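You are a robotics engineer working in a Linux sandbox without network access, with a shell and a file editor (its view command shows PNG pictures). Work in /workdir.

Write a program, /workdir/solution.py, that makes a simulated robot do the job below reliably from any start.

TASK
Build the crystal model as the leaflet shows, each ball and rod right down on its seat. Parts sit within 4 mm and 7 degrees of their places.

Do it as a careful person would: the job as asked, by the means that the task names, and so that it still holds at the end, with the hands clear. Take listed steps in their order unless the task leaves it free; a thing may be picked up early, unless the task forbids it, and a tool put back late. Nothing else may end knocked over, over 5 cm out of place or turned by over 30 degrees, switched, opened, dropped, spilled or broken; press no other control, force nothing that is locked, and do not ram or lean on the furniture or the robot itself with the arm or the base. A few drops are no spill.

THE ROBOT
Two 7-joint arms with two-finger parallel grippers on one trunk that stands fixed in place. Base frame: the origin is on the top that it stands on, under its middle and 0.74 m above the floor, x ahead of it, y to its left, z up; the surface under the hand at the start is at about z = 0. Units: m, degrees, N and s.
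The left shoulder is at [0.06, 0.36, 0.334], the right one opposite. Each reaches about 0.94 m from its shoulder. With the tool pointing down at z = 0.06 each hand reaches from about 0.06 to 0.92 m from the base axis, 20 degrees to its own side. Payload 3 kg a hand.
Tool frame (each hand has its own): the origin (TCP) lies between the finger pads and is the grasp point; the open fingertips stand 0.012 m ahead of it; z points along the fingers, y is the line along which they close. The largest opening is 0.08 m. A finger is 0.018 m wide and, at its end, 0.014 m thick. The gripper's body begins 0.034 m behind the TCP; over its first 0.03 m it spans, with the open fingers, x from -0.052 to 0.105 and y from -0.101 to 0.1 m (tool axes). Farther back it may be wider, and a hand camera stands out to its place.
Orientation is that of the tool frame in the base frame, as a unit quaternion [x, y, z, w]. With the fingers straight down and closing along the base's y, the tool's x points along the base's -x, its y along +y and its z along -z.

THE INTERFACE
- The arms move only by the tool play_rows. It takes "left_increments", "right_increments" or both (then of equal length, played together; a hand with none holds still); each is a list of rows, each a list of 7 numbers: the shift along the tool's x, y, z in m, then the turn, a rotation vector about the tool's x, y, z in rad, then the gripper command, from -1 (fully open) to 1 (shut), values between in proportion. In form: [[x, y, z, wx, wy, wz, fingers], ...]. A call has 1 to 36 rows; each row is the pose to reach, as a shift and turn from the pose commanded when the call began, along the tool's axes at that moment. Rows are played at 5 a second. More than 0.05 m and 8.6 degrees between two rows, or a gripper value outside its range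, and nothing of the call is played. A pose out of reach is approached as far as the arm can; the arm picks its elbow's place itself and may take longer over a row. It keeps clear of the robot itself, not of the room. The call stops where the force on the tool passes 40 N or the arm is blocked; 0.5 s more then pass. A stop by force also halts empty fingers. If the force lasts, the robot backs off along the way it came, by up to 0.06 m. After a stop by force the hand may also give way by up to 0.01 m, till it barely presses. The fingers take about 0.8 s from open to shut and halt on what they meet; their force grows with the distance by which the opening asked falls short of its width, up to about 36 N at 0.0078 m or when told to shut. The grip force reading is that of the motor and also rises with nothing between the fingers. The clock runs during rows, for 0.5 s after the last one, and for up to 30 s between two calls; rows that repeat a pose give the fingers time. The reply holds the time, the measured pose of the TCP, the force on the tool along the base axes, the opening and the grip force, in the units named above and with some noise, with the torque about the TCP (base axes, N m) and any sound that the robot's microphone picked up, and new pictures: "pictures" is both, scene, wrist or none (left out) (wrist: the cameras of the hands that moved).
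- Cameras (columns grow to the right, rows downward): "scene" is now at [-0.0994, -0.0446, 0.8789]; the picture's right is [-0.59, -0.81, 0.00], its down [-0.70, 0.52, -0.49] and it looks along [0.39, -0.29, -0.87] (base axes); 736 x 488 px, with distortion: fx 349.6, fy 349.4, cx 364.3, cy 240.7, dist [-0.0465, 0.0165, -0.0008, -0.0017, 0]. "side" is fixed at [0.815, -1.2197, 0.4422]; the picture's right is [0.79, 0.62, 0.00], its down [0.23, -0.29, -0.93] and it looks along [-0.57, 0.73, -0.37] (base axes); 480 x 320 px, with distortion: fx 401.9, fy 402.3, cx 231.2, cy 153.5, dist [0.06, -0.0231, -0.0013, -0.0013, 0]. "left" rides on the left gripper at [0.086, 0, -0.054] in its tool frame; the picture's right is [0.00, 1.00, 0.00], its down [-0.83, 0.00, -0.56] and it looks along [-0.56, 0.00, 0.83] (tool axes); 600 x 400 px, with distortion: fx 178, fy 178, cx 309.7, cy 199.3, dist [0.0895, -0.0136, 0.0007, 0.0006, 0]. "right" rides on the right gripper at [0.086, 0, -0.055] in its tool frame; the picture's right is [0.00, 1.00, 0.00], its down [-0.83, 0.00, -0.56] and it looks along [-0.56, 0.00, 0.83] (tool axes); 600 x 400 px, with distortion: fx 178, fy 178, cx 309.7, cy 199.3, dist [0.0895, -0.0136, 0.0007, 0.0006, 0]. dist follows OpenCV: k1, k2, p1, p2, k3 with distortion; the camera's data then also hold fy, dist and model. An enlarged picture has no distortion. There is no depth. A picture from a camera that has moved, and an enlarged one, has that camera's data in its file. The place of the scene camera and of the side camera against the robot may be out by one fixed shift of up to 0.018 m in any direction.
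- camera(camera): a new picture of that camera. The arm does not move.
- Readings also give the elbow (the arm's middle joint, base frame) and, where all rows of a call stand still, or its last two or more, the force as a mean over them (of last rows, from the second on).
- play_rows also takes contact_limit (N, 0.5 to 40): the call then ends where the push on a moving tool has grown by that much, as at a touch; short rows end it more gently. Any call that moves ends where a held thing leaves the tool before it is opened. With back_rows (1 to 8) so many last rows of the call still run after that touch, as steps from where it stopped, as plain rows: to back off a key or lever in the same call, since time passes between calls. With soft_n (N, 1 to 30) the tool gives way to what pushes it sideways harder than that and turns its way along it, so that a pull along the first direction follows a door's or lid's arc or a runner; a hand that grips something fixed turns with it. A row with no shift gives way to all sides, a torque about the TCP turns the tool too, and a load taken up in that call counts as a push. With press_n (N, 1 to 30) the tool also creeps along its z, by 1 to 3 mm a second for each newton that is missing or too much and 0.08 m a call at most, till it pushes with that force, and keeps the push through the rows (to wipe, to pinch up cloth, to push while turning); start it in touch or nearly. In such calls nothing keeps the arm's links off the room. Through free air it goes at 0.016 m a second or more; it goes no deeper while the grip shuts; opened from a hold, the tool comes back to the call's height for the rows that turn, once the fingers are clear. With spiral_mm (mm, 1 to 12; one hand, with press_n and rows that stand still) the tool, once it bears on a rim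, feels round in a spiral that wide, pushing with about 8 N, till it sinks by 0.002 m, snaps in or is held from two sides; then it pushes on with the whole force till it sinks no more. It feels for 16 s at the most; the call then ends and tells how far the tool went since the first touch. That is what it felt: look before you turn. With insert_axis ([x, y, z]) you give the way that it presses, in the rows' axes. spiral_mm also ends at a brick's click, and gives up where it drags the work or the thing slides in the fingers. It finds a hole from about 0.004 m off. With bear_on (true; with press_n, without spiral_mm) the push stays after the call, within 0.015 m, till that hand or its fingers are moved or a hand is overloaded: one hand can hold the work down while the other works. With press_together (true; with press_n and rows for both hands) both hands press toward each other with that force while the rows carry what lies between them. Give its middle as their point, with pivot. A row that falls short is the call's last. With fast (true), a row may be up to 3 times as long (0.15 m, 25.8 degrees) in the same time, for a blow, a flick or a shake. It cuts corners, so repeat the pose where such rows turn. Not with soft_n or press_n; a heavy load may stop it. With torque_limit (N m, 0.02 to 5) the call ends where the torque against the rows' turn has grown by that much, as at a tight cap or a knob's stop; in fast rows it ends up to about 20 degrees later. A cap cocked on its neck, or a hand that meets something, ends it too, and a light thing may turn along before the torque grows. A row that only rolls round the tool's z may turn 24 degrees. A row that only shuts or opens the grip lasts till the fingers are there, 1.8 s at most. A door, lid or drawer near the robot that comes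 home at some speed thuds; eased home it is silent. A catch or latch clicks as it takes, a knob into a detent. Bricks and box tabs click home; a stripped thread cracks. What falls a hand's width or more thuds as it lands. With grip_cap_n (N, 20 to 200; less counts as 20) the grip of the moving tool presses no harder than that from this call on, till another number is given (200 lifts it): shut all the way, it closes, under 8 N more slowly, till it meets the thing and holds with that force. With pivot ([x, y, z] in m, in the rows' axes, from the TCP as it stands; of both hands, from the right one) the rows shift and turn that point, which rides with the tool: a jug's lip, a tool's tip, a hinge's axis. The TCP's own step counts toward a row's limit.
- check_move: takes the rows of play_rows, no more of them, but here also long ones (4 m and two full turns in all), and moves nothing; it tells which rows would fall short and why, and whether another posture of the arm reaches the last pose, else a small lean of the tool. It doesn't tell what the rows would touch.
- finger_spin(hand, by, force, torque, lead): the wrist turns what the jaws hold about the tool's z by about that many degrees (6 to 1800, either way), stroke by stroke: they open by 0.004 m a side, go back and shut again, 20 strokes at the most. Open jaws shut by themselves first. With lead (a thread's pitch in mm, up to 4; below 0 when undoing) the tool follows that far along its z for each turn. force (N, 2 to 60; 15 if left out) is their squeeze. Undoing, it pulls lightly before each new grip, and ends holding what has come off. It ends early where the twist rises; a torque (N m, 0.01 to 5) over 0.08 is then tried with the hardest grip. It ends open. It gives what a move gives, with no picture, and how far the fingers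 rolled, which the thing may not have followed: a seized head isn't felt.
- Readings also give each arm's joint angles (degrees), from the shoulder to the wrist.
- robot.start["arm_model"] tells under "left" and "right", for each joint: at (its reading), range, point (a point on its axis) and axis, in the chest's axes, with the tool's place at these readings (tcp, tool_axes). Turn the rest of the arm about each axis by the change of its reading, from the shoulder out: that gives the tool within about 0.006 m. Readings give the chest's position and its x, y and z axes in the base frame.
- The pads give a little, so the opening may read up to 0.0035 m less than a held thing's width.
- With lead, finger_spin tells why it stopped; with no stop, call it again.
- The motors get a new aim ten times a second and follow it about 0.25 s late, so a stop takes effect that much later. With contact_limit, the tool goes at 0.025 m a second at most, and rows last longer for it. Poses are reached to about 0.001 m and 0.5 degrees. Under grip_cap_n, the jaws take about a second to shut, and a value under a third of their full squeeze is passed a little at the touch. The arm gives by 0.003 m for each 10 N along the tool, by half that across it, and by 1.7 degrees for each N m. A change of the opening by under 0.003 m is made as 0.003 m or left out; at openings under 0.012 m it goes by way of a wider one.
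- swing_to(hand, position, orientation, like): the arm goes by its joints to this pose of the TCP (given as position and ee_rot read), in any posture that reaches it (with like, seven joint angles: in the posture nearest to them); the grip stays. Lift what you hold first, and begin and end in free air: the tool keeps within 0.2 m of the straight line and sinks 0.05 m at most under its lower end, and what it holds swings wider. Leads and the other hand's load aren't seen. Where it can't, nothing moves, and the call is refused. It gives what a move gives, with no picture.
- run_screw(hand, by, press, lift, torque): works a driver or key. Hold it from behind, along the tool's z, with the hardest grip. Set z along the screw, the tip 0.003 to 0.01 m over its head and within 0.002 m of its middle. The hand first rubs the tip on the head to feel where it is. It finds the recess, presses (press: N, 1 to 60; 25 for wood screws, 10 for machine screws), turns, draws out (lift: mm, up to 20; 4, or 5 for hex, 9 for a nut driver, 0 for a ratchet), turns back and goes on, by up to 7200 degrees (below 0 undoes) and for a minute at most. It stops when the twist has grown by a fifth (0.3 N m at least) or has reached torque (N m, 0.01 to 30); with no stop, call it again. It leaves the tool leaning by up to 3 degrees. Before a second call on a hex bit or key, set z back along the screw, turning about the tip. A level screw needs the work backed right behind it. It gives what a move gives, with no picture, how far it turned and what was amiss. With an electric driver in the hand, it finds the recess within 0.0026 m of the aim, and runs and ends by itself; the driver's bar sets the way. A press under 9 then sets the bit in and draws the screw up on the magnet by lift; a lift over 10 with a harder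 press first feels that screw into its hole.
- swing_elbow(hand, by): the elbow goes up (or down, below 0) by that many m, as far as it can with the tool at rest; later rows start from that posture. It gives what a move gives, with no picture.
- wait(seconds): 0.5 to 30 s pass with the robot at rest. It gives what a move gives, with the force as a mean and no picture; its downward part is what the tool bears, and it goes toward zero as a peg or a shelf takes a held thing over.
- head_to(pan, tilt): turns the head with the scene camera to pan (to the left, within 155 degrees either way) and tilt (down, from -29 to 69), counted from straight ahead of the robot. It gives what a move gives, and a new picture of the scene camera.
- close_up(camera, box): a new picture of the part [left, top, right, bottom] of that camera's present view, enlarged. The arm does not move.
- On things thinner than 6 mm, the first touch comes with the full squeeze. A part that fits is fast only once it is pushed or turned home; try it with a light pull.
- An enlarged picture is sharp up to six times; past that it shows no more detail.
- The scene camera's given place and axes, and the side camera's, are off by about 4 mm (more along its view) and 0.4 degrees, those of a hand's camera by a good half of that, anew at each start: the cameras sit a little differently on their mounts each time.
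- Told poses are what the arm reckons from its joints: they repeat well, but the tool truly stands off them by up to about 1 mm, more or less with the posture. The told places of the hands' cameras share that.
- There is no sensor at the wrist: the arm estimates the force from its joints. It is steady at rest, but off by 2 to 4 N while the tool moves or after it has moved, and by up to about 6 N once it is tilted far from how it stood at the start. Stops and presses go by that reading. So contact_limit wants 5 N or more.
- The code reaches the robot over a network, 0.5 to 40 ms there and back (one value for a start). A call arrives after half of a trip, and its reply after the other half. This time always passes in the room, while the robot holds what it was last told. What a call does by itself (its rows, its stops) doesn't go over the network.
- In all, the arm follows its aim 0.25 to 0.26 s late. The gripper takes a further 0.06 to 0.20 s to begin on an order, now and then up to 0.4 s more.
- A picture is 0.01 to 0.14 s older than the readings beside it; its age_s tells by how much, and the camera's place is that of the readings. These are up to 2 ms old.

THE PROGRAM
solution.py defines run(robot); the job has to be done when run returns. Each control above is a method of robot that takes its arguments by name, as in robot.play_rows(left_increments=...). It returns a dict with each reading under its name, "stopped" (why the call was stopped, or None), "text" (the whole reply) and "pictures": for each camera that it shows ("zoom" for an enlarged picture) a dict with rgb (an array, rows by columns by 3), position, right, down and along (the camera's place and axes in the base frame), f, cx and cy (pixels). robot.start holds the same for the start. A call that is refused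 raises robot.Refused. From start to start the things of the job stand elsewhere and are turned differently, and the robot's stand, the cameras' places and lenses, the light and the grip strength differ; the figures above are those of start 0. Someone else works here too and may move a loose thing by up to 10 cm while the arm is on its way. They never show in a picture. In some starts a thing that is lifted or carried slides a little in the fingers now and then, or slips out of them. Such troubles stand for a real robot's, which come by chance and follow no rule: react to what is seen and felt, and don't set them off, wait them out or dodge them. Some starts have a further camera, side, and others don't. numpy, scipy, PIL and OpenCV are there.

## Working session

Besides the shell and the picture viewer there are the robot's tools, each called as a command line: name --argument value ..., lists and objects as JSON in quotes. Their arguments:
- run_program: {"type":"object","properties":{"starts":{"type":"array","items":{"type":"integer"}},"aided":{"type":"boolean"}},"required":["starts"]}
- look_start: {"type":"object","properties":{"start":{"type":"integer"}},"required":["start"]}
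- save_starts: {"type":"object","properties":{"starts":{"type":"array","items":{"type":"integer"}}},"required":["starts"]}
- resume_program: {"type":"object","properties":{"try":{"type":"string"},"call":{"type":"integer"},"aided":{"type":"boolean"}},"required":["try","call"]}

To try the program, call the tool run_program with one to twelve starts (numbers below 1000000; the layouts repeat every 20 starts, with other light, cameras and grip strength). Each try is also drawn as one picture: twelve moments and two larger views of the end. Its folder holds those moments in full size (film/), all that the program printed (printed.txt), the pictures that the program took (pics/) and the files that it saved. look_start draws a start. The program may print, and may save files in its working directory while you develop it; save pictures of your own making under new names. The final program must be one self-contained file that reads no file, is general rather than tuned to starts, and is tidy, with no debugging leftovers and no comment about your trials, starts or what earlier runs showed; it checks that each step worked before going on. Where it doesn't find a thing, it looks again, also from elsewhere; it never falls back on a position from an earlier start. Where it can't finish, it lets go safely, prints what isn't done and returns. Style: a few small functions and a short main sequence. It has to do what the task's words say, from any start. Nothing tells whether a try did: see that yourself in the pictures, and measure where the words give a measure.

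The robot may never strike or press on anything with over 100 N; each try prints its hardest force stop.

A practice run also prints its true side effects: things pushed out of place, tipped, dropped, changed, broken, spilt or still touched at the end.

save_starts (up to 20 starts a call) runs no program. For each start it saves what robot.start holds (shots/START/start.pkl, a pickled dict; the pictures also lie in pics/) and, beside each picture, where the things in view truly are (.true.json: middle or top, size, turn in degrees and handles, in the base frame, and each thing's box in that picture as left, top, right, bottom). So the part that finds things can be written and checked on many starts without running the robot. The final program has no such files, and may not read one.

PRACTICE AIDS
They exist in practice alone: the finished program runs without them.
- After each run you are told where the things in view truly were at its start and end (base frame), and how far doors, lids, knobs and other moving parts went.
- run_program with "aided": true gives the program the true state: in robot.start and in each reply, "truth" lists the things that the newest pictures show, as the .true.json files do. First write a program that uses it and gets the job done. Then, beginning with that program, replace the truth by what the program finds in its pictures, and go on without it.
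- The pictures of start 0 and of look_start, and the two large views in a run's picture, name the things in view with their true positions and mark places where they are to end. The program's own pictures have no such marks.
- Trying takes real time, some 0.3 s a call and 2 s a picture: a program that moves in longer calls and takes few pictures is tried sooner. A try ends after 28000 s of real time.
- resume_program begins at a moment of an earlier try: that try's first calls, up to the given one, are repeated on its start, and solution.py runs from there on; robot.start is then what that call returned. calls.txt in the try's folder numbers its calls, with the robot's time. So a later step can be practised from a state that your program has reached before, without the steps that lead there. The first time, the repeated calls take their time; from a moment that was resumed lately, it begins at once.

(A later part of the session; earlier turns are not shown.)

```bash
cd /workdir; python3 dev/sum.py 023 | cut -c1-210 | awk '/no .* was found/{n++; if(n>1) {skip=1; next}} /^023/{n=0; skip=0} !skip{print}'
```

```text
023_start108 elb -0.07  |S gr gr re gr gr 
   [ 170  214.4] SABOTAGE row 2 of 19
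   [ 171  220.7] TROUBLE in carry : the centre rod slipped out of the fingers
   |S ce 
   [ 243  297.8] SABOTAGE row 7 of 35
   [ 244  307.7] TROUBLE in carry : the stemmed ball slipped out of the fingers
   #84 S {'stemmed ball': 1} built 6 ['stemmed ball (406.8 -295.3 113.5) tilt 22 head -171 ']
   #85 S {'stemmed ball': 1} built 6 []
   #86 S {'stemmed ball': 1} built 6 []
   st 
   [ 352  473.4] TROUBLE in take : the stemmed ball is not where it was
   #103 S {'stemmed ball': 1} built 7 ['stemmed ball (399.9 -201.0 113.6) tilt 33 head -121 ']
   #104 S {'stemmed ball': 1} built 7 []
   #105 S {'stemmed ball': 1} built 7 []
   ?#110 st ?#128 st 
   [ 491  655.7] TROUBLE in take : no stemmed ball was found that can be picked up
   #142 S {'stemmed ball': 1} built 9 []
   #143 S {'red ball': -1, 'stemmed ball': 1} built 9 ['red ball (334.2 -526.9 25.8) tilt 69 head -61 ']
   #144 S {'stemmed ball': 1} built 9 []
023_start109 elb -0.07  |S 
   [  42   73.3] SABOTAGE row 9 of 31
   [  43   82.0] TROUBLE in carry : the green ball slipped out of the fingers
   |S gr gr re gr gr ce st st st 
   [ 333  418.3] SABOTAGE row 3 of 22
   [ 334  425.3] TROUBLE in carry : the stemmed ball slipped out of the fingers
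   #126 S {'stemmed ball': 1} built 9 []
   #127 S {'stemmed ball': 1} built 9 []
   #128 S {'stemmed ball': 1} built 9 []
   [ 407  519.6] TROUBLE in take : no stemmed ball was found that can be picked up
   #129 S {'stemmed ball': 1} built 9 []
   #130 S {'stemmed ball': 1} built 9 []
   #131 S {'stemmed ball': 1} built 9 []
023_start110 elb -0.09  |S gr gr re gr gr ce st 
   [ 236  296.5] SABOTAGE row 6 of 13
   [ 237  301.5] TROUBLE in carry : the stemmed ball slipped out of the fingers
   #94 S {} built 7 ['stemmed ball (300.9 -429.6 19.5) tilt 81 head -168 ']
   [ 271  350.6] #95 SECOND stemmed ball (300.0 -429.7 17.5) tilt 82 head -168
   st st 
   [ 333  415.4] TROUBLE in take : no stemmed ball was found that can be picked up
   #124 S {} built 9 ['stemmed ball (299.8 -429.8 19.2) tilt 79 head -168 ']
   [ 367  481.4] #125 SECOND stemmed ball (300.0 -429.7 17.3) tilt 89 head -167
023_start111 elb -0.09  |S gr re gr gr gr 
   [ 170  214.6] SABOTAGE row 2 of 29
   [ 171  222.9] TROUBLE in carry : the centre rod slipped out of the fingers
   |S ce st 
   [ 276  334.3] SABOTAGE row 9 of 15
   [ 277  339.9] TROUBLE in carry : the stemmed ball slipped out of the fingers
   #98 S {'red ball': -1, 'stemmed ball': 1} built 7 ['red ball (289.7 -535.5 38.1) tilt 79 head -55 ']
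   #99 S {'red ball': -1, 'stemmed ball': 1} built 7 ['red ball (289.6 -535.5 37.8) tilt 79 head -54 ']
   #100 S {'red ball': -1, 'stemmed ball': 1} built 7 ['red ball (289.4 -535.5 37.8) tilt 78 head -52 ']
   [ 359  483.2] #101 SECOND red ball (288.9 -535.2 37.5) tilt 86 head -40
   st st 
   [ 421  545.2] TROUBLE in take : no stemmed ball was found that can be picked up
   #130 S {'stemmed ball': 1} built 9 []
   #131 S {'red ball': -1, 'stemmed ball': 1} built 9 ['red ball (289.7 -535.3 37.7) tilt 76 head -54 ']
   #132 S {'red ball': -1, 'stemmed ball': 1} built 9 ['red ball (289.7 -535.4 37.9) tilt 76 head -54 ']
   [ 503  689.6] #133 SECOND red ball (288.9 -535.3 37.4) tilt 85 head -43
023_start112 elb -0.06  
   #2 S {} built 0 ['green ball (342.5 -609.0 19.9) tilt 65 head -87 ', 'stemmed ball (368.0 -127.7 42.0) tilt 71 head -87 ']
   [  40   71.4] #3 SECOND green ball (342.4 -609.8 17.3) tilt 61 head -86
   [  49   87.0] #4 SECOND stemmed ball (367.2 -128.1 41.2) tilt 67 head -88
   ?#8 ?#13 ?#19 ?#25 gr gr re 
   [ 144  202.6] SABOTAGE row 5 of 20
   [ 145  209.1] TROUBLE in carry : the green ball slipped out of the fingers
   #56 S {} built 3 ['green ball (260.5 -627.0 19.1) tilt 84 head 98 ', 'stemmed ball (367.6 -128.0 42.5) tilt 67 head -88 ']
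   [ 177  256.2] #57 SECOND green ball (260.2 -627.1 17.8) tilt 92 head -71
   [ 186  270.3] #58 SECOND stemmed ball (367.1 -128.3 40.7) tilt 67 head -88
   gr gr ce st 
   [ 318  423.2] SABOTAGE row 3 of 19
   [ 319  429.5] TROUBLE in carry : the stemmed ball slipped out of the fingers
   #114 S {} built 7 ['green ball (259.4 -627.5 17.5) tilt 87 head 108 ', 'stemmed ball (367.4 -127.8 42.0) tilt 67 head -88 ']
   [ 353  480.3] #115 SECOND green ball (259.8 -627.1 17.8) tilt 87 head 108
   [ 362  494.4] #116 SECOND stemmed ball (367.1 -128.3 40.9) tilt 68 head -88
   st st st 
   [ 466  601.2] SABOTAGE row 0 of 30
   [ 467  609.7] TROUBLE in carry : the corner rod slipped out of the fingers
   #162 S {} built 10 ['green ball (260.3 -627.4 18.3) tilt 85 head 112 ']
   [ 499  653.3] #163 SECOND green ball (259.9 -626.9 17.5) tilt 92 head -73
   ?#173 ?#180 co co ?#211 co ?#228 co fr gr 
   [ 713  918.4] SABOTAGE row 2 of 30
   [ 714  926.9] TROUBLE in carry : the green ball slipped out of the fingers
   #259 S {} built 16 ['green ball (258.9 -627.2 16.0) tilt 82 head 107 ']
   [ 746  966.0] #260 SECOND green ball (260.0 -627.0 17.8) tilt 87 head 108
   gr re gr ?#300 ?#305 ?#311 ?#317 ?#322 
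   [ 851 1091.8] (14.9) TROUBLE in put : the green ball has swung in the fingers
   ?#327 ?#332 ?#338 ?#344 ?#350 ?#356 ?#362 ?#368 ?#374 ?#380 ?#386 
   [ 928 1140.2] (11.4,11.5,10.9,11.0,10.7) TROUBLE in put : the green ball did not go onto its seat
   #390 S {} built 19 ['green ball (147.0 -659.3 20.4) tilt 61 head -64 ']
   [ 964 1184.0] #391 SECOND green ball (145.6 -659.6 18.4) tilt 57 head -58
   [ 964 1184.0] TROUBLE in take : no green ball was found that can be picked up
   #392 S {} built 19 ['green ball (146.0 -659.8 18.4) tilt 58 head -62 ']
   [ 996 1233.7] #393 SECOND green ball (145.8 -659.8 18.7) tilt 58 head -58
023_start113 elb -0.04  |S 
   [  43   80.2] TROUBLE in carry : the green ball slipped out of the fingers
   #6 S {} built 0 ['green ball (376.1 -777.7 26.5) tilt 62 head -6 ']
   [  72  125.1] #7 SECOND green ball (376.1 -777.1 26.8) tilt 60 head -6
   gr gr re gr gr ce st 
   [ 275  354.1] SABOTAGE row 2 of 12
   [ 276  358.8] TROUBLE in carry : the stemmed ball slipped out of the fingers
   #99 S {} built 7 ['green ball (375.8 -777.0 26.9) tilt 61 head -5 ', 'stemmed ball (406.3 -420.4 40.2) tilt 82 head 68 ']
   [ 307  407.1] #100 SECOND green ball (375.6 -776.8 28.3) tilt 60 head -6
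   [ 316  422.0] #101 SECOND stemmed ball (406.3 -420.4 40.5) tilt 82 head 68
   st st 
   [ 377  482.7] TROUBLE in take : no stemmed ball was found that can be picked up
   #130 S {} built 9 ['green ball (375.8 -777.0 27.3) tilt 61 head -4 ', 'stemmed ball (406.1 -420.6 40.0) tilt 82 head 68 ']
   [ 406  546.4] #131 SECOND green ball (376.0 -776.5 27.9) tilt 59 head -6
   [ 415  560.4] #132 SECOND stemmed ball (406.2 -420.0 39.3) tilt 82 head 68
023_start114 elb -0.07  |S gr re gr gr gr 
   [ 172  227.4] SABOTAGE row 1 of 21
   [ 173  234.4] TROUBLE in carry : the centre rod slipped out of the fingers
   [ 196  255.2] #66 SHAFTS cpu 4.6 None
   #67 S {'corner rod': 1} built 5 ['centre rod (249.4 -290.7 38.2) tilt 64 head -27 ']
   [ 222  293.5] #68 SHAFTS cpu 8.4 None
   #69 S {'corner rod': 1} built 5 ['centre rod (249.3 -290.7 38.3) tilt 64 head -27 ']
   [ 246  351.6] #70 SHAFTS cpu 12.6 None
   #71 S {'corner rod': 1} built 5 ['centre rod (249.3 -290.7 38.2) tilt 64 head -27 ']
   [ 255  396.3] #72 SECOND centre rod (249.1 -290.9 37.2) tilt 64 head -27
   [ 255  396.3] TROUBLE in take : no centre rod was found that can be picked up
   #73 S {'centre rod': 1} built 5 []
   [ 302  450.8] #74 SHAFTS cpu 9.5 None
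   #75 S {'corner rod': 1} built 5 ['centre rod (249.3 -290.7 38.3) tilt 64 head -27 ']
   [ 324  503.0] #76 SHAFTS cpu 12.6 None
   #77 S {'corner rod': 1} built 5 ['centre rod (249.3 -290.8 38.2) tilt 64 head -27 ']
   [ 335  555.2] #78 SECOND centre rod (249.3 -290.8 38.3) tilt 64 head -27
023_start115 elb -0.08  
   #2 S {} built 0 ['stemmed ball (361.0 -104.2 101.8) tilt 8 head -90 ']
   [  42   82.8] #3 SECOND stemmed ball (360.7 -105.0 99.6) tilt 0 head 0
   gr gr re 
   [ 125  184.6] SABOTAGE row 5 of 22
   [ 126  191.7] TROUBLE in carry : the green ball slipped out of the fingers
   #43 S {} built 3 ['green ball (422.2 -678.8 26.0) tilt 35 head 171 ']
   [ 159  245.4] #44 SECOND green ball (422.5 -678.4 25.7) tilt 40 head 177
   gr gr ce 
   [ 260  359.9] SABOTAGE row 9 of 28
   [ 261  368.1] TROUBLE in carry : the stemmed ball slipped out of the fingers
   #86 S {'stemmed ball': 1} built 6 ['green ball (422.4 -679.0 26.2) tilt 36 head 170 ', 'stemmed ball (282.2 -365.5 34.5) tilt 81 head 45 ']
   #87 S {} built 6 ['green ball (422.4 -678.7 25.9) tilt 37 head 175 ', 'stemmed ball (282.3 -365.2 34.6) tilt 81 head 44 ']
   [ 320  472.0] #88 SECOND green ball (422.6 -678.5 26.0) tilt 41 head 177
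   [ 329  485.7] #89 SECOND stemmed ball (282.2 -365.0 33.0) tilt 84 head 45
   st(12.9,2.2) 
   [ 384  557.2] TROUBLE in take : the stemmed ball slipped out of the fingers
   #113 S {} built 7 ['green ball (422.8 -679.0 25.8) tilt 38 head 175 ', 'stemmed ball (282.4 -365.0 33.8) tilt 81 head 45 ', 'stemmed ball (347.8 -133.3 39.9) tilt 67 head -99 ']
   [ 415  604.5] #114 SECOND green ball (422.6 -678.4 26.2) tilt 40 head 178
   [ 424  619.6] #115 SECOND stemmed ball (282.3 -364.7 33.8) tilt 79 head 44
   [ 433  635.4] #116 SECOND stemmed ball (346.6 -133.5 40.8) tilt 67 head -99
   st st 
   [ 494  697.0] TROUBLE in take : no stemmed ball was found that can be picked up
   #145 S {} built 9 ['green ball (422.4 -678.8 25.9) tilt 40 head 174 ', 'stemmed ball (282.0 -365.4 34.5) tilt 82 head 44 ']
   [ 525  767.1] #146 SECOND green ball (422.5 -678.2 25.9) tilt 40 head 178
   [ 534  780.9] #147 SECOND stemmed ball (282.1 -364.7 32.5) tilt 80 head 44
023_start116 elb -0.08 {'the right upper arm leant on something, up to 6 N'} 
   #2 S {'stemmed ball': 1} built 0 []
   #3 S {} built 0 ['stemmed ball (379.3 -22.0 16.4) tilt 84 head 84 ']
   [  64  124.0] #4 SECOND stemmed ball (378.3 -21.8 16.7) tilt 83 head 85
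   [  75  146.4] TROUBLE in carry : the green ball slipped out of the fingers
   #8 S {'stemmed ball': 1} built 0 ['green ball (275.3 -374.7 20.4) tilt 62 head -6 ']
   #9 S {} built 0 ['green ball (275.5 -373.6 21.9) tilt 62 head -11 ', 'stemmed ball (378.3 -21.9 17.2) tilt 86 head 84 ']
   [ 135  247.6] #10 SECOND green ball (275.7 -373.8 18.9) tilt 58 head -9
   [ 141  259.4] #11 SECOND stemmed ball (378.4 -21.8 16.9) tilt 83 head 85
   gr gr re gr gr ce st st 
   [ 378  526.8] SABOTAGE row 2 of 31
   [ 379  535.8] TROUBLE in carry : the stemmed ball slipped out of the fingers
   #117 S {'stemmed ball': 1} built 8 ['green ball (275.8 -373.2 18.3) tilt 62 head -8 ']
   #118 S {} built 8 ['green ball (275.8 -373.3 18.4) tilt 61 head -8 ', 'stemmed ball (377.7 -22.2 18.2) tilt 84 head 85 ']
   [ 439  627.9] #119 SECOND green ball (275.8 -373.7 17.9) tilt 59 head -6
   [ 445  639.8] #120 SECOND stemmed ball (378.3 -21.7 16.8) tilt 83 head 85
   st st ?#152 ?#165 co co 
   [ 591  831.9] SABOTAGE row 7 of 21
   [ 592  838.5] TROUBLE in carry : the corner rod slipped out of the fingers
   [ 615  858.6] #186 SHAFTS cpu 5.3 corner rod (353.7 -361.6 30.8) tilt 90 head -72
   #187 S {} built 12 ['green ball (275.9 -373.0 21.2) tilt 61 head -9 ', 'corner rod (353.7 -361.6 30.8) tilt 90 head -72 ']
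   [ 624  886.5] #188 SECOND green ball (275.7 -373.6 18.7) tilt 61 head -6
   [ 633  898.6] #189 SHAFTS cpu 0.1 corner rod (349.8 -349.6 31.5) tilt 89 head -72
   co co 
   [ 708  977.4] SABOTAGE row 2 of 21
   [ 709  984.8] TROUBLE in carry : the frame slipped out of the fingers
   #220 S {} built 14 ['green ball (275.8 -373.1 21.7) tilt 63 head -9 ']
   [ 743 1031.0] #221 SECOND green ball (275.8 -373.5 19.0) tilt 61 head -7
   fr gr gr re gr 
   [ 881 1187.6] TROUBLE in take : no green ball was found that can be picked up
   #282 S {} built 19 ['green ball (275.9 -373.7 20.2) tilt 61 head -7 ']
   [ 915 1239.0] #283 SECOND green ball (275.8 -373.6 18.1) tilt 59 head -6
023_start117 elb -0.07  |S gr gr re gr gr 
   [ 172  225.1] SABOTAGE row 8 of 21
   [ 173  231.9] TROUBLE in carry : the centre rod slipped out of the fingers
   #66 S {} built 5 ['stemmed ball (386.2 -333.9 114.2) tilt 15 head 107 ', 'centre rod (345.3 -372.4 30.0) tilt 93 head -98 ']
   [ 205  277.9] #67 SECOND stemmed ball (386.5 -333.9 113.0) tilt 29 head 39
   [ 214  290.8] #68 SECOND centre rod (345.3 -372.1 28.8) tilt 88 head 82
   ce ?#87 
   [ 268  343.7] SABOTAGE row 5 of 22
   [ 269  351.5] TROUBLE in carry : the stemmed ball slipped out of the fingers
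   #90 S {'stemmed ball': 1} built 6 []
   #91 S {'stemmed ball': 1} built 6 []
   #92 S {'stemmed ball': 1} built 6 []
   st(12.5,2.0) st st 
   [ 448  594.5] TROUBLE in take : no stemmed ball was found that can be picked up
   #143 S {'stemmed ball': 1} built 9 []
   #144 S {'stemmed ball': 1} built 9 []
   #145 S {'stemmed ball': 1} built 9 []
023_start118 elb -0.06  |S 
   [  42   72.4] SABOTAGE row 2 of 22
   [  43   79.7] TROUBLE in carry : the green ball slipped out of the fingers
   |S gr gr 
   [ 122  180.7] TROUBLE in take : the red ball slipped out of the fingers
   |S re gr gr ce st st st 
   [ 356  435.5] TROUBLE in take : the stemmed ball slipped out of the fingers
   |S 
   [ 392  481.6] SABOTAGE row 9 of 25
   [ 393  489.1] TROUBLE in carry : the stemmed ball slipped out of the fingers
   #130 S {'stemmed ball': 1} built 9 []
   #131 S {'stemmed ball': 1} built 9 []
   #132 S {'stemmed ball': 1} built 9 []
   [ 460  568.0] TROUBLE in take : no stemmed ball was found that can be picked up
   #133 S {'stemmed ball': 1} built 9 []
   #134 S {'stemmed ball': 1} built 9 []
   #135 S {'stemmed ball': 1} built 9 []
023_start119 elb -0.06  |S ?#8 gr re ?#33 ?#38 
   [  99  153.7] TROUBLE in put : the green ball has swung in the fingers
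   ?#43 ?#48 
   [ 109  165.2] TROUBLE in put : the green ball has swung in the fingers
   |S gr gr gr ce st 
   [ 299  408.4] SABOTAGE row 7 of 33
   [ 300  417.6] TROUBLE in carry : the stemmed ball slipped out of the fingers
   #119 S {} built 7 ['stemmed ball (348.6 -381.1 17.3) tilt 108 head -77 ']
   [ 336  475.0] #120 SECOND stemmed ball (348.8 -380.4 16.3) tilt 101 head -76
   st st 
   [ 399  548.0] TROUBLE in take : no stemmed ball was found that can be picked up
   #149 S {} built 9 ['stemmed ball (348.3 -381.1 17.8) tilt 94 head -81 ']
   [ 435  626.2] #150 SECOND stemmed ball (349.0 -380.4 16.9) tilt 101 head -76
```

```bash
cd /workdir && ls && wc -l src/*.py && cat dev/mk.sh && cat dev/sab.json && cat src/a_shapes.py
```

```text
__pycache__
dev
pics
runs
shots
solution.py
src
start0
sv
tmp
  257 src/a_shapes.py
  195 src/b_vision.py
  272 src/c_find.py
  217 src/d_arm.py
  132 src/e_plan.py
  481 src/f_job.py
 1554 total
#!/bin/bash
cd /workdir; cat src/*.py > solution.py; [ "$1" = clean ] || python3 -c "print(open('dev/wrap.py').read().replace('@SAB@',open('dev/sab.json').read()))" >> solution.py; python3 -m py_compile solution.py && wc -l solution.py
{"108": [["corner rod", 3, 5], ["stemmed ball", 1, 7], ["green ball", 7, 0], ["centre rod", 1, 2]], "109": [["corner rod", 1, 5], ["stemmed ball", 4, 3], ["green ball", 9, 8], ["green ball", 1, 9]], "110": [["corner rod", 2, 0], ["stemmed ball", 2, 6], ["green ball", 8, 2], ["frame", 1, 6]], "111": [["corner rod", 2, 1], ["stemmed ball", 2, 9], ["green ball", 9, 2], ["centre rod", 1, 2]], "112": [["corner rod", 1, 0], ["stemmed ball", 2, 3], ["green ball", 7, 2], ["green ball", 3, 5]], "113": [["corner rod", 2, 8], ["stemmed ball", 2, 2], ["green ball", 7, 6], ["frame", 1, 4]], "114": [["corner rod", 1, 5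], ["stemmed ball", 4, 2], ["green ball", 7, 4], ["centre rod", 1, 1]], "115": [["corner rod", 3, 4], ["stemmed ball", 1, 9], ["green ball", 8, 1], ["green ball", 3, 5]], "116": [["corner rod", 3, 7], ["stemmed ball", 3, 2], ["green ball", 9, 7], ["frame", 1, 2]], "117": [["corner rod", 1, 4], ["stemmed ball", 1, 5], ["green ball", 9, 0], ["centre rod", 1, 8]], "118": [["corner rod", 4, 5], ["stemmed ball", 4, 9], ["green ball", 6, 7], ["green ball", 1, 2]], "119": [["corner rod", 2, 1], ["stemmed ball", 2, 7], ["green ball", 8, 8], ["frame", 1, 5]]}"""Build the barium titanate model of the leaflet with the right arm and its hand camera.

Every thing is a known shape whose pose is fitted to its outline in enlarged pictures. The same shapes serve to
choose grips and ways that touch nothing else. Units are m, degrees and N; poses are in the robot's base frame.
"""
import itertools
from contextlib import suppress
from dataclasses import dataclass, field

import cv2
import numpy as np
from scipy.spatial import cKDTree
from scipy.spatial.transform import Rotation as Rot

UP = np.array([0.0, 0.0, 1.0])


# ---------------------------------------------------------------- geometry

def norm(v):
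    return np.linalg.norm(v, axis=-1)


def unit(v):
    return v / np.maximum(norm(v), 1e-12)[..., None]


def turn(axis, degrees):
    return Rot.from_euler(axis, degrees, degrees=True).as_matrix()


def angle(a, b):
    return np.degrees(np.arctan2(norm(np.cross(a, b)), np.sum(a * b, axis=-1)))


def heading(v):
    return np.degrees(np.arctan2(v[..., 1], v[..., 0]))


def align(a, b):
    """The smallest rotation that takes direction a to direction b."""
    return Rot.from_rotvec(unit(np.cross(a, b) + [1e-9, 0, 0]) * np.radians(angle(a, b))).as_matrix()


def directions(step):
    """Directions about that many degrees apart, all round."""
    k = np.arange(int(41253 / step ** 2)) + 0.5
    z = 1 - 2 * k / len(k)
    return np.vstack([UP, np.c_[np.sqrt(1 - z * z) * np.cos(2.39996 * k), np.sqrt(1 - z * z) * np.sin(2.39996 * k), z]])


def spokes(ways, n):
    """n directions square to each of these ways."""
    first = unit(np.cross(ways, [0.3, 0.9, 0.1]))
    return np.stack([np.cos(a) * first + np.sin(a) * np.cross(ways, first) for a in np.arange(n) * 2 * np.pi / n], -2)


def lathe(profile, at=(0, 0), n=24):
    a = np.linspace(0, 2 * np.pi, n, endpoint=False)
    return np.vstack([np.c_[at[0] + r * np.cos(a), at[1] + r * np.sin(a), np.full(n, z)] for r, z in profile])


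def globe(r, half):
    latitude = np.linspace(-1, 1, 25) * np.arcsin(half / r)
    return lathe(zip(r * np.cos(latitude), r * np.sin(latitude)), n=48)


def block(low, high):
    return np.array(list(itertools.product(*zip(low, high))), float)


def beads(a, b, r, step=0.006):
    """A row of spheres (x, y, z, radius) from a to b."""
    n = int(norm(np.subtract(b, a)) / step) + 2
    return np.c_[np.linspace(a, b, n), np.full(n, r)]


# ---------------------------------------------------------------- the kit

@dataclass
class Shape:
    solids: list                # convex point clouds, each with its tone
    marks: list                 # flat figures, each with its tone and the way it faces along z
    beads: np.ndarray           # spheres that fill it, to keep clear of
    width: float = 0.0          # between the fingers
    foot: float = 0.0           # from its origin down to the end that goes onto the seat
    hold: float = 0.0           # from its origin up to where it is gripped
    colour: str = ''
    radius: float = 0.0         # of its ball
    stems: tuple = ()           # spans along z of bare shaft
    box: np.ndarray = None      # the low and high corner of a slab


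def ball_shape(colour, r, flat=None):
    """A ball; one that is flat at this distance from its middle has a bore."""
    mouths = [(lathe([(0.0038, s * 0.0155)]), 'bore', s) for s in (1, -1) if flat]
    return Shape([(globe(r, flat or r), colour)], mouths, np.array([[0, 0, 0, r]]), 2 * r, flat or r, 0, colour, r)


def rod_shape(low, high, tips, colour='', r=0.0, hold=0.0):
    """A shaft from low to high with thinner tips of the given lengths, and maybe a ball at its origin."""
    solids, shoulders = [(lathe([(0.005, low), (0.005, high)]), 'metal')], []
    for end, tip in zip((low, high), (-tips[0], tips[1])):
        if tip:
            profile = [(0.0035, end), (0.0035, end + tip - np.sign(tip) * 0.001), (0.0025, end + tip)]
            solids.append((lathe(profile), 'metal'))
            shoulders += [(lathe([(0.005, end)]), 'metal', np.sign(tip))] * bool(hold)
    filling = beads([0, 0, low - tips[0] + 0.005], [0, 0, high + tips[1] - 0.005], 0.005)
    if r:
        solids.append((globe(r, r), colour))
        filling = np.vstack([filling, [0, 0, 0, r]])
    stems = [(a, b) for a, b in ((low, -r), (r, high)) if b - a > 0.02]
    return Shape(solids, shoulders, filling, 0.01 if hold else 2 * r, tips[0] - low, hold, colour, r, stems)


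def slab_shape(x, y, top, tone, holes=(), solids=(), filling=()):
    rim = np.array([(-x, -y, top), (x, -y, top), (x, y, top), (-x, y, top)])
    marks = [(rim, tone, 1)] + [(lathe([(0.004, top)], at), 'dark', 1) for at in holes]
    filling = np.vstack([beads(rim[i - 1], rim[i], -0.002, 0.012) for i in range(4)] + list(filling))
    return Shape(list(solids), marks, filling, box=np.array([(-x, -y, 0), (x, y, top)]))


def base_plate():
    pegs = [lathe([(0.0035, 0.024), (0.0035, 0.035), (0.0025, 0.036)], at) for at in CORNERS + MIDDLE]
    collars = [lathe([(0.0075, BASE_TOP), (0.0075, 0.024)], at) for at in CORNERS + MIDDLE]
    return slab_shape(0.1, 0.1, BASE_TOP, 'light', EDGES, [(cloud, 'metal') for cloud in pegs + collars],
                [[[*at, z, 0.005] for at in CORNERS + MIDDLE for z in (0.025, 0.031)]])


def square_frame():
    ends = [(CORNERS[i - 1], CORNERS[i]) for i in range(4)]
    bars = [block([*np.minimum(a, b) - 0.0037, -0.0036], [*np.maximum(a, b) + 0.0037, 0.0036]) for a, b in ends]
    eyes = [lathe([(0.0095, -0.0039), (0.0095, 0.0039)], at) for at in CORNERS]
    filling = [beads([*a, 0], [*b, 0], 0.0055) for a, b in ends] + [[[*at, 0, 0.01] for at in CORNERS]]
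    return Shape([(cloud, 'metal') for cloud in bars + eyes], [], np.vstack(filling), 0.008, 0.004)


CORNERS = [(0.07, 0.07), (-0.07, 0.07), (-0.07, -0.07), (0.07, -0.07)]
EDGES = [(0.07, 0), (0, 0.07), (-0.07, 0), (0, -0.07)]
MIDDLE = [(0, 0)]
RACK_HOLES = [(x, y) for x in (-0.06, 0.06) for y in (-0.09, -0.03, 0.03, 0.09)] + MIDDLE
PLATES = ('base', 'rack', 'tray')
BASE_TOP, RACK_TOP, TRAY_TOP = 0.022, 0.025, 0.008
SHAPES = {
    'green': ball_shape('green', 0.019),
    'red': ball_shape('red', 0.018),
    'blue': ball_shape('blue', 0.013),
    'green ball': ball_shape('green', 0.019, 0.0165),
    'red ball': ball_shape('red', 0.018, 0.0165),
    'stemmed ball': rod_shape(-0.089, 0, (0.012, 0), 'red', 0.018),
    'centre rod': rod_shape(-0.0535, 0.0535, (0.014, 0.014), 'blue', 0.013, hold=0.041),
    'corner rod': rod_shape(-0.0495, 0.0495, (0.018, 0.018), hold=0.039),
    'frame': square_frame(),
    'base': base_plate(),
    'rack': slab_shape(0.09, 0.12, RACK_TOP, 'light', RACK_HOLES),
    'tray': slab_shape(0.145, 0.135, TRAY_TOP, 'wood',
                 filling=[beads((-0.14, y, 0.013), (0.02, y, 0.013), 0.004) for y in (-0.045, 0.045)]),
    'leaflet': slab_shape(0.14, 0.3, 0.1, 'light'),
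}


@dataclass(frozen=True)
class Seat:
    kind: str
    spot: tuple                 # of the seated part's origin, in the axes of its plate
    depth: float                # how far the part sinks from its first touch
    plate: str


def seats(kind, spots, z, depth, plate='base'):
    return [Seat(kind, (*at, z), depth, plate) for at in spots]


LEAFLET = [
    seats('green ball', CORNERS, 0.0405, 0.012) + seats('red ball', MIDDLE, 0.0405, 0.012),
    seats('centre rod', MIDDLE, 0.1105, 0.014),
    seats('stemmed ball', EDGES, 0.111, 0.012),
    seats('corner rod', CORNERS, 0.1065, 0.018),
    seats('frame', MIDDLE, 0.16, 0.018),
    seats('green ball', CORNERS, 0.1805, 0.01) + seats('red ball', MIDDLE, 0.1805, 0.014),
]
SPARE = [                       # where a part can be set down on the way
    *seats('stemmed ball', RACK_HOLES, 0.114, 0.012, 'rack'), *seats('corner rod', RACK_HOLES, 0.0745, 0.018, 'rack'),
    *seats('centre rod', RACK_HOLES, 0.0785, 0.014, 'rack'),
    *seats('frame', [(-0.058, 0)], 0.021, 0.008, 'tray')]


@dataclass(eq=False)
class Thing:
    kind: str
    p: np.ndarray
    R: np.ndarray = field(default_factory=lambda: np.eye(3))

    @property
    def shape(self):
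        return SHAPES[self.kind]

    @property
    def axis(self):
        return self.R[:, 2]

    def at(self, local):
        return self.p + np.asarray(local) @ self.R.T

    def local(self, points):
        return (points - self.p) @ self.R

    def beads(self):
        return np.c_[self.at(self.shape.beads[:, :3]), self.shape.beads[:, 3]]

    def moved(self, p, R=np.eye(3)):
        """The same thing, carried along by a frame at p with axes R."""
        return Thing(self.kind, p + R @ self.p, R @ self.R)

    def turned(self, R):
        return Thing(self.kind, self.p, R @ self.R)

    def copy(self):
        return self.turned(np.eye(3))

    def seen_from(self, p, R):
        return Thing(self.kind, (self.p - p) @ R, R.T @ self.R)


def extent(thing, margin=0.008):
    spheres = thing.beads()
    return block(np.min(spheres[:, :3] - spheres[:, 3:], axis=0) - margin,
                 np.max(spheres[:, :3] + spheres[:, 3:], axis=0) + margin)


def box_distance(points, box):
    return norm(np.maximum(np.maximum(box[0] - points, points - box[1]), 0))


def distances(a, b):
    """For each bead of the first thing, its room from the second; below 0 where it cuts into that."""
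    own, other = a.beads(), b.beads()
    room = np.min(norm(own[:, None, :3] - other[:, :3]) - other[:, 3], axis=1)
    if b.shape.box is not None:
        room = np.minimum(room, box_distance(b.local(own[:, :3]), b.shape.box))
    return room - own[:, 3]


def distance(a, b):
    return distances(a, b).min()


def hand_boxes(gap):
    """The gripper in its own axes, as pairs of low and high corners; the fingers come first."""
    w = gap / 2
    fingers = [((-0.009, w, -0.008), (0.009, w + 0.014, 0.012)), ((-0.011, w, -0.034), (0.011, w + 0.027, -0.008))]
    fingers += [((a[0], -b[1], a[2]), (b[0], -a[1], b[2])) for a, b in fingers]
    return np.array(fingers + [
        ((-0.023, -0.103, -0.05), (0.023, 0.103, -0.034)), ((-0.027, -0.103, -0.07), (0.027, 0.103, -0.05)),
        ((-0.032, -0.103, -0.115), (0.032, 0.103, -0.07)), ((-0.053, -0.017, -0.086), (-0.029, 0.017, -0.043)),
        ((0.074, -0.014, -0.083), (0.11, 0.014, -0.047)), ((0.03, -0.01, -0.098), (0.08, 0.01, -0.066)),
        ((-0.045, -0.09, -0.165), (0.045, 0.045, -0.105)), ((-0.06, -0.06, -0.29), (0.06, 0.06, -0.165))])
```

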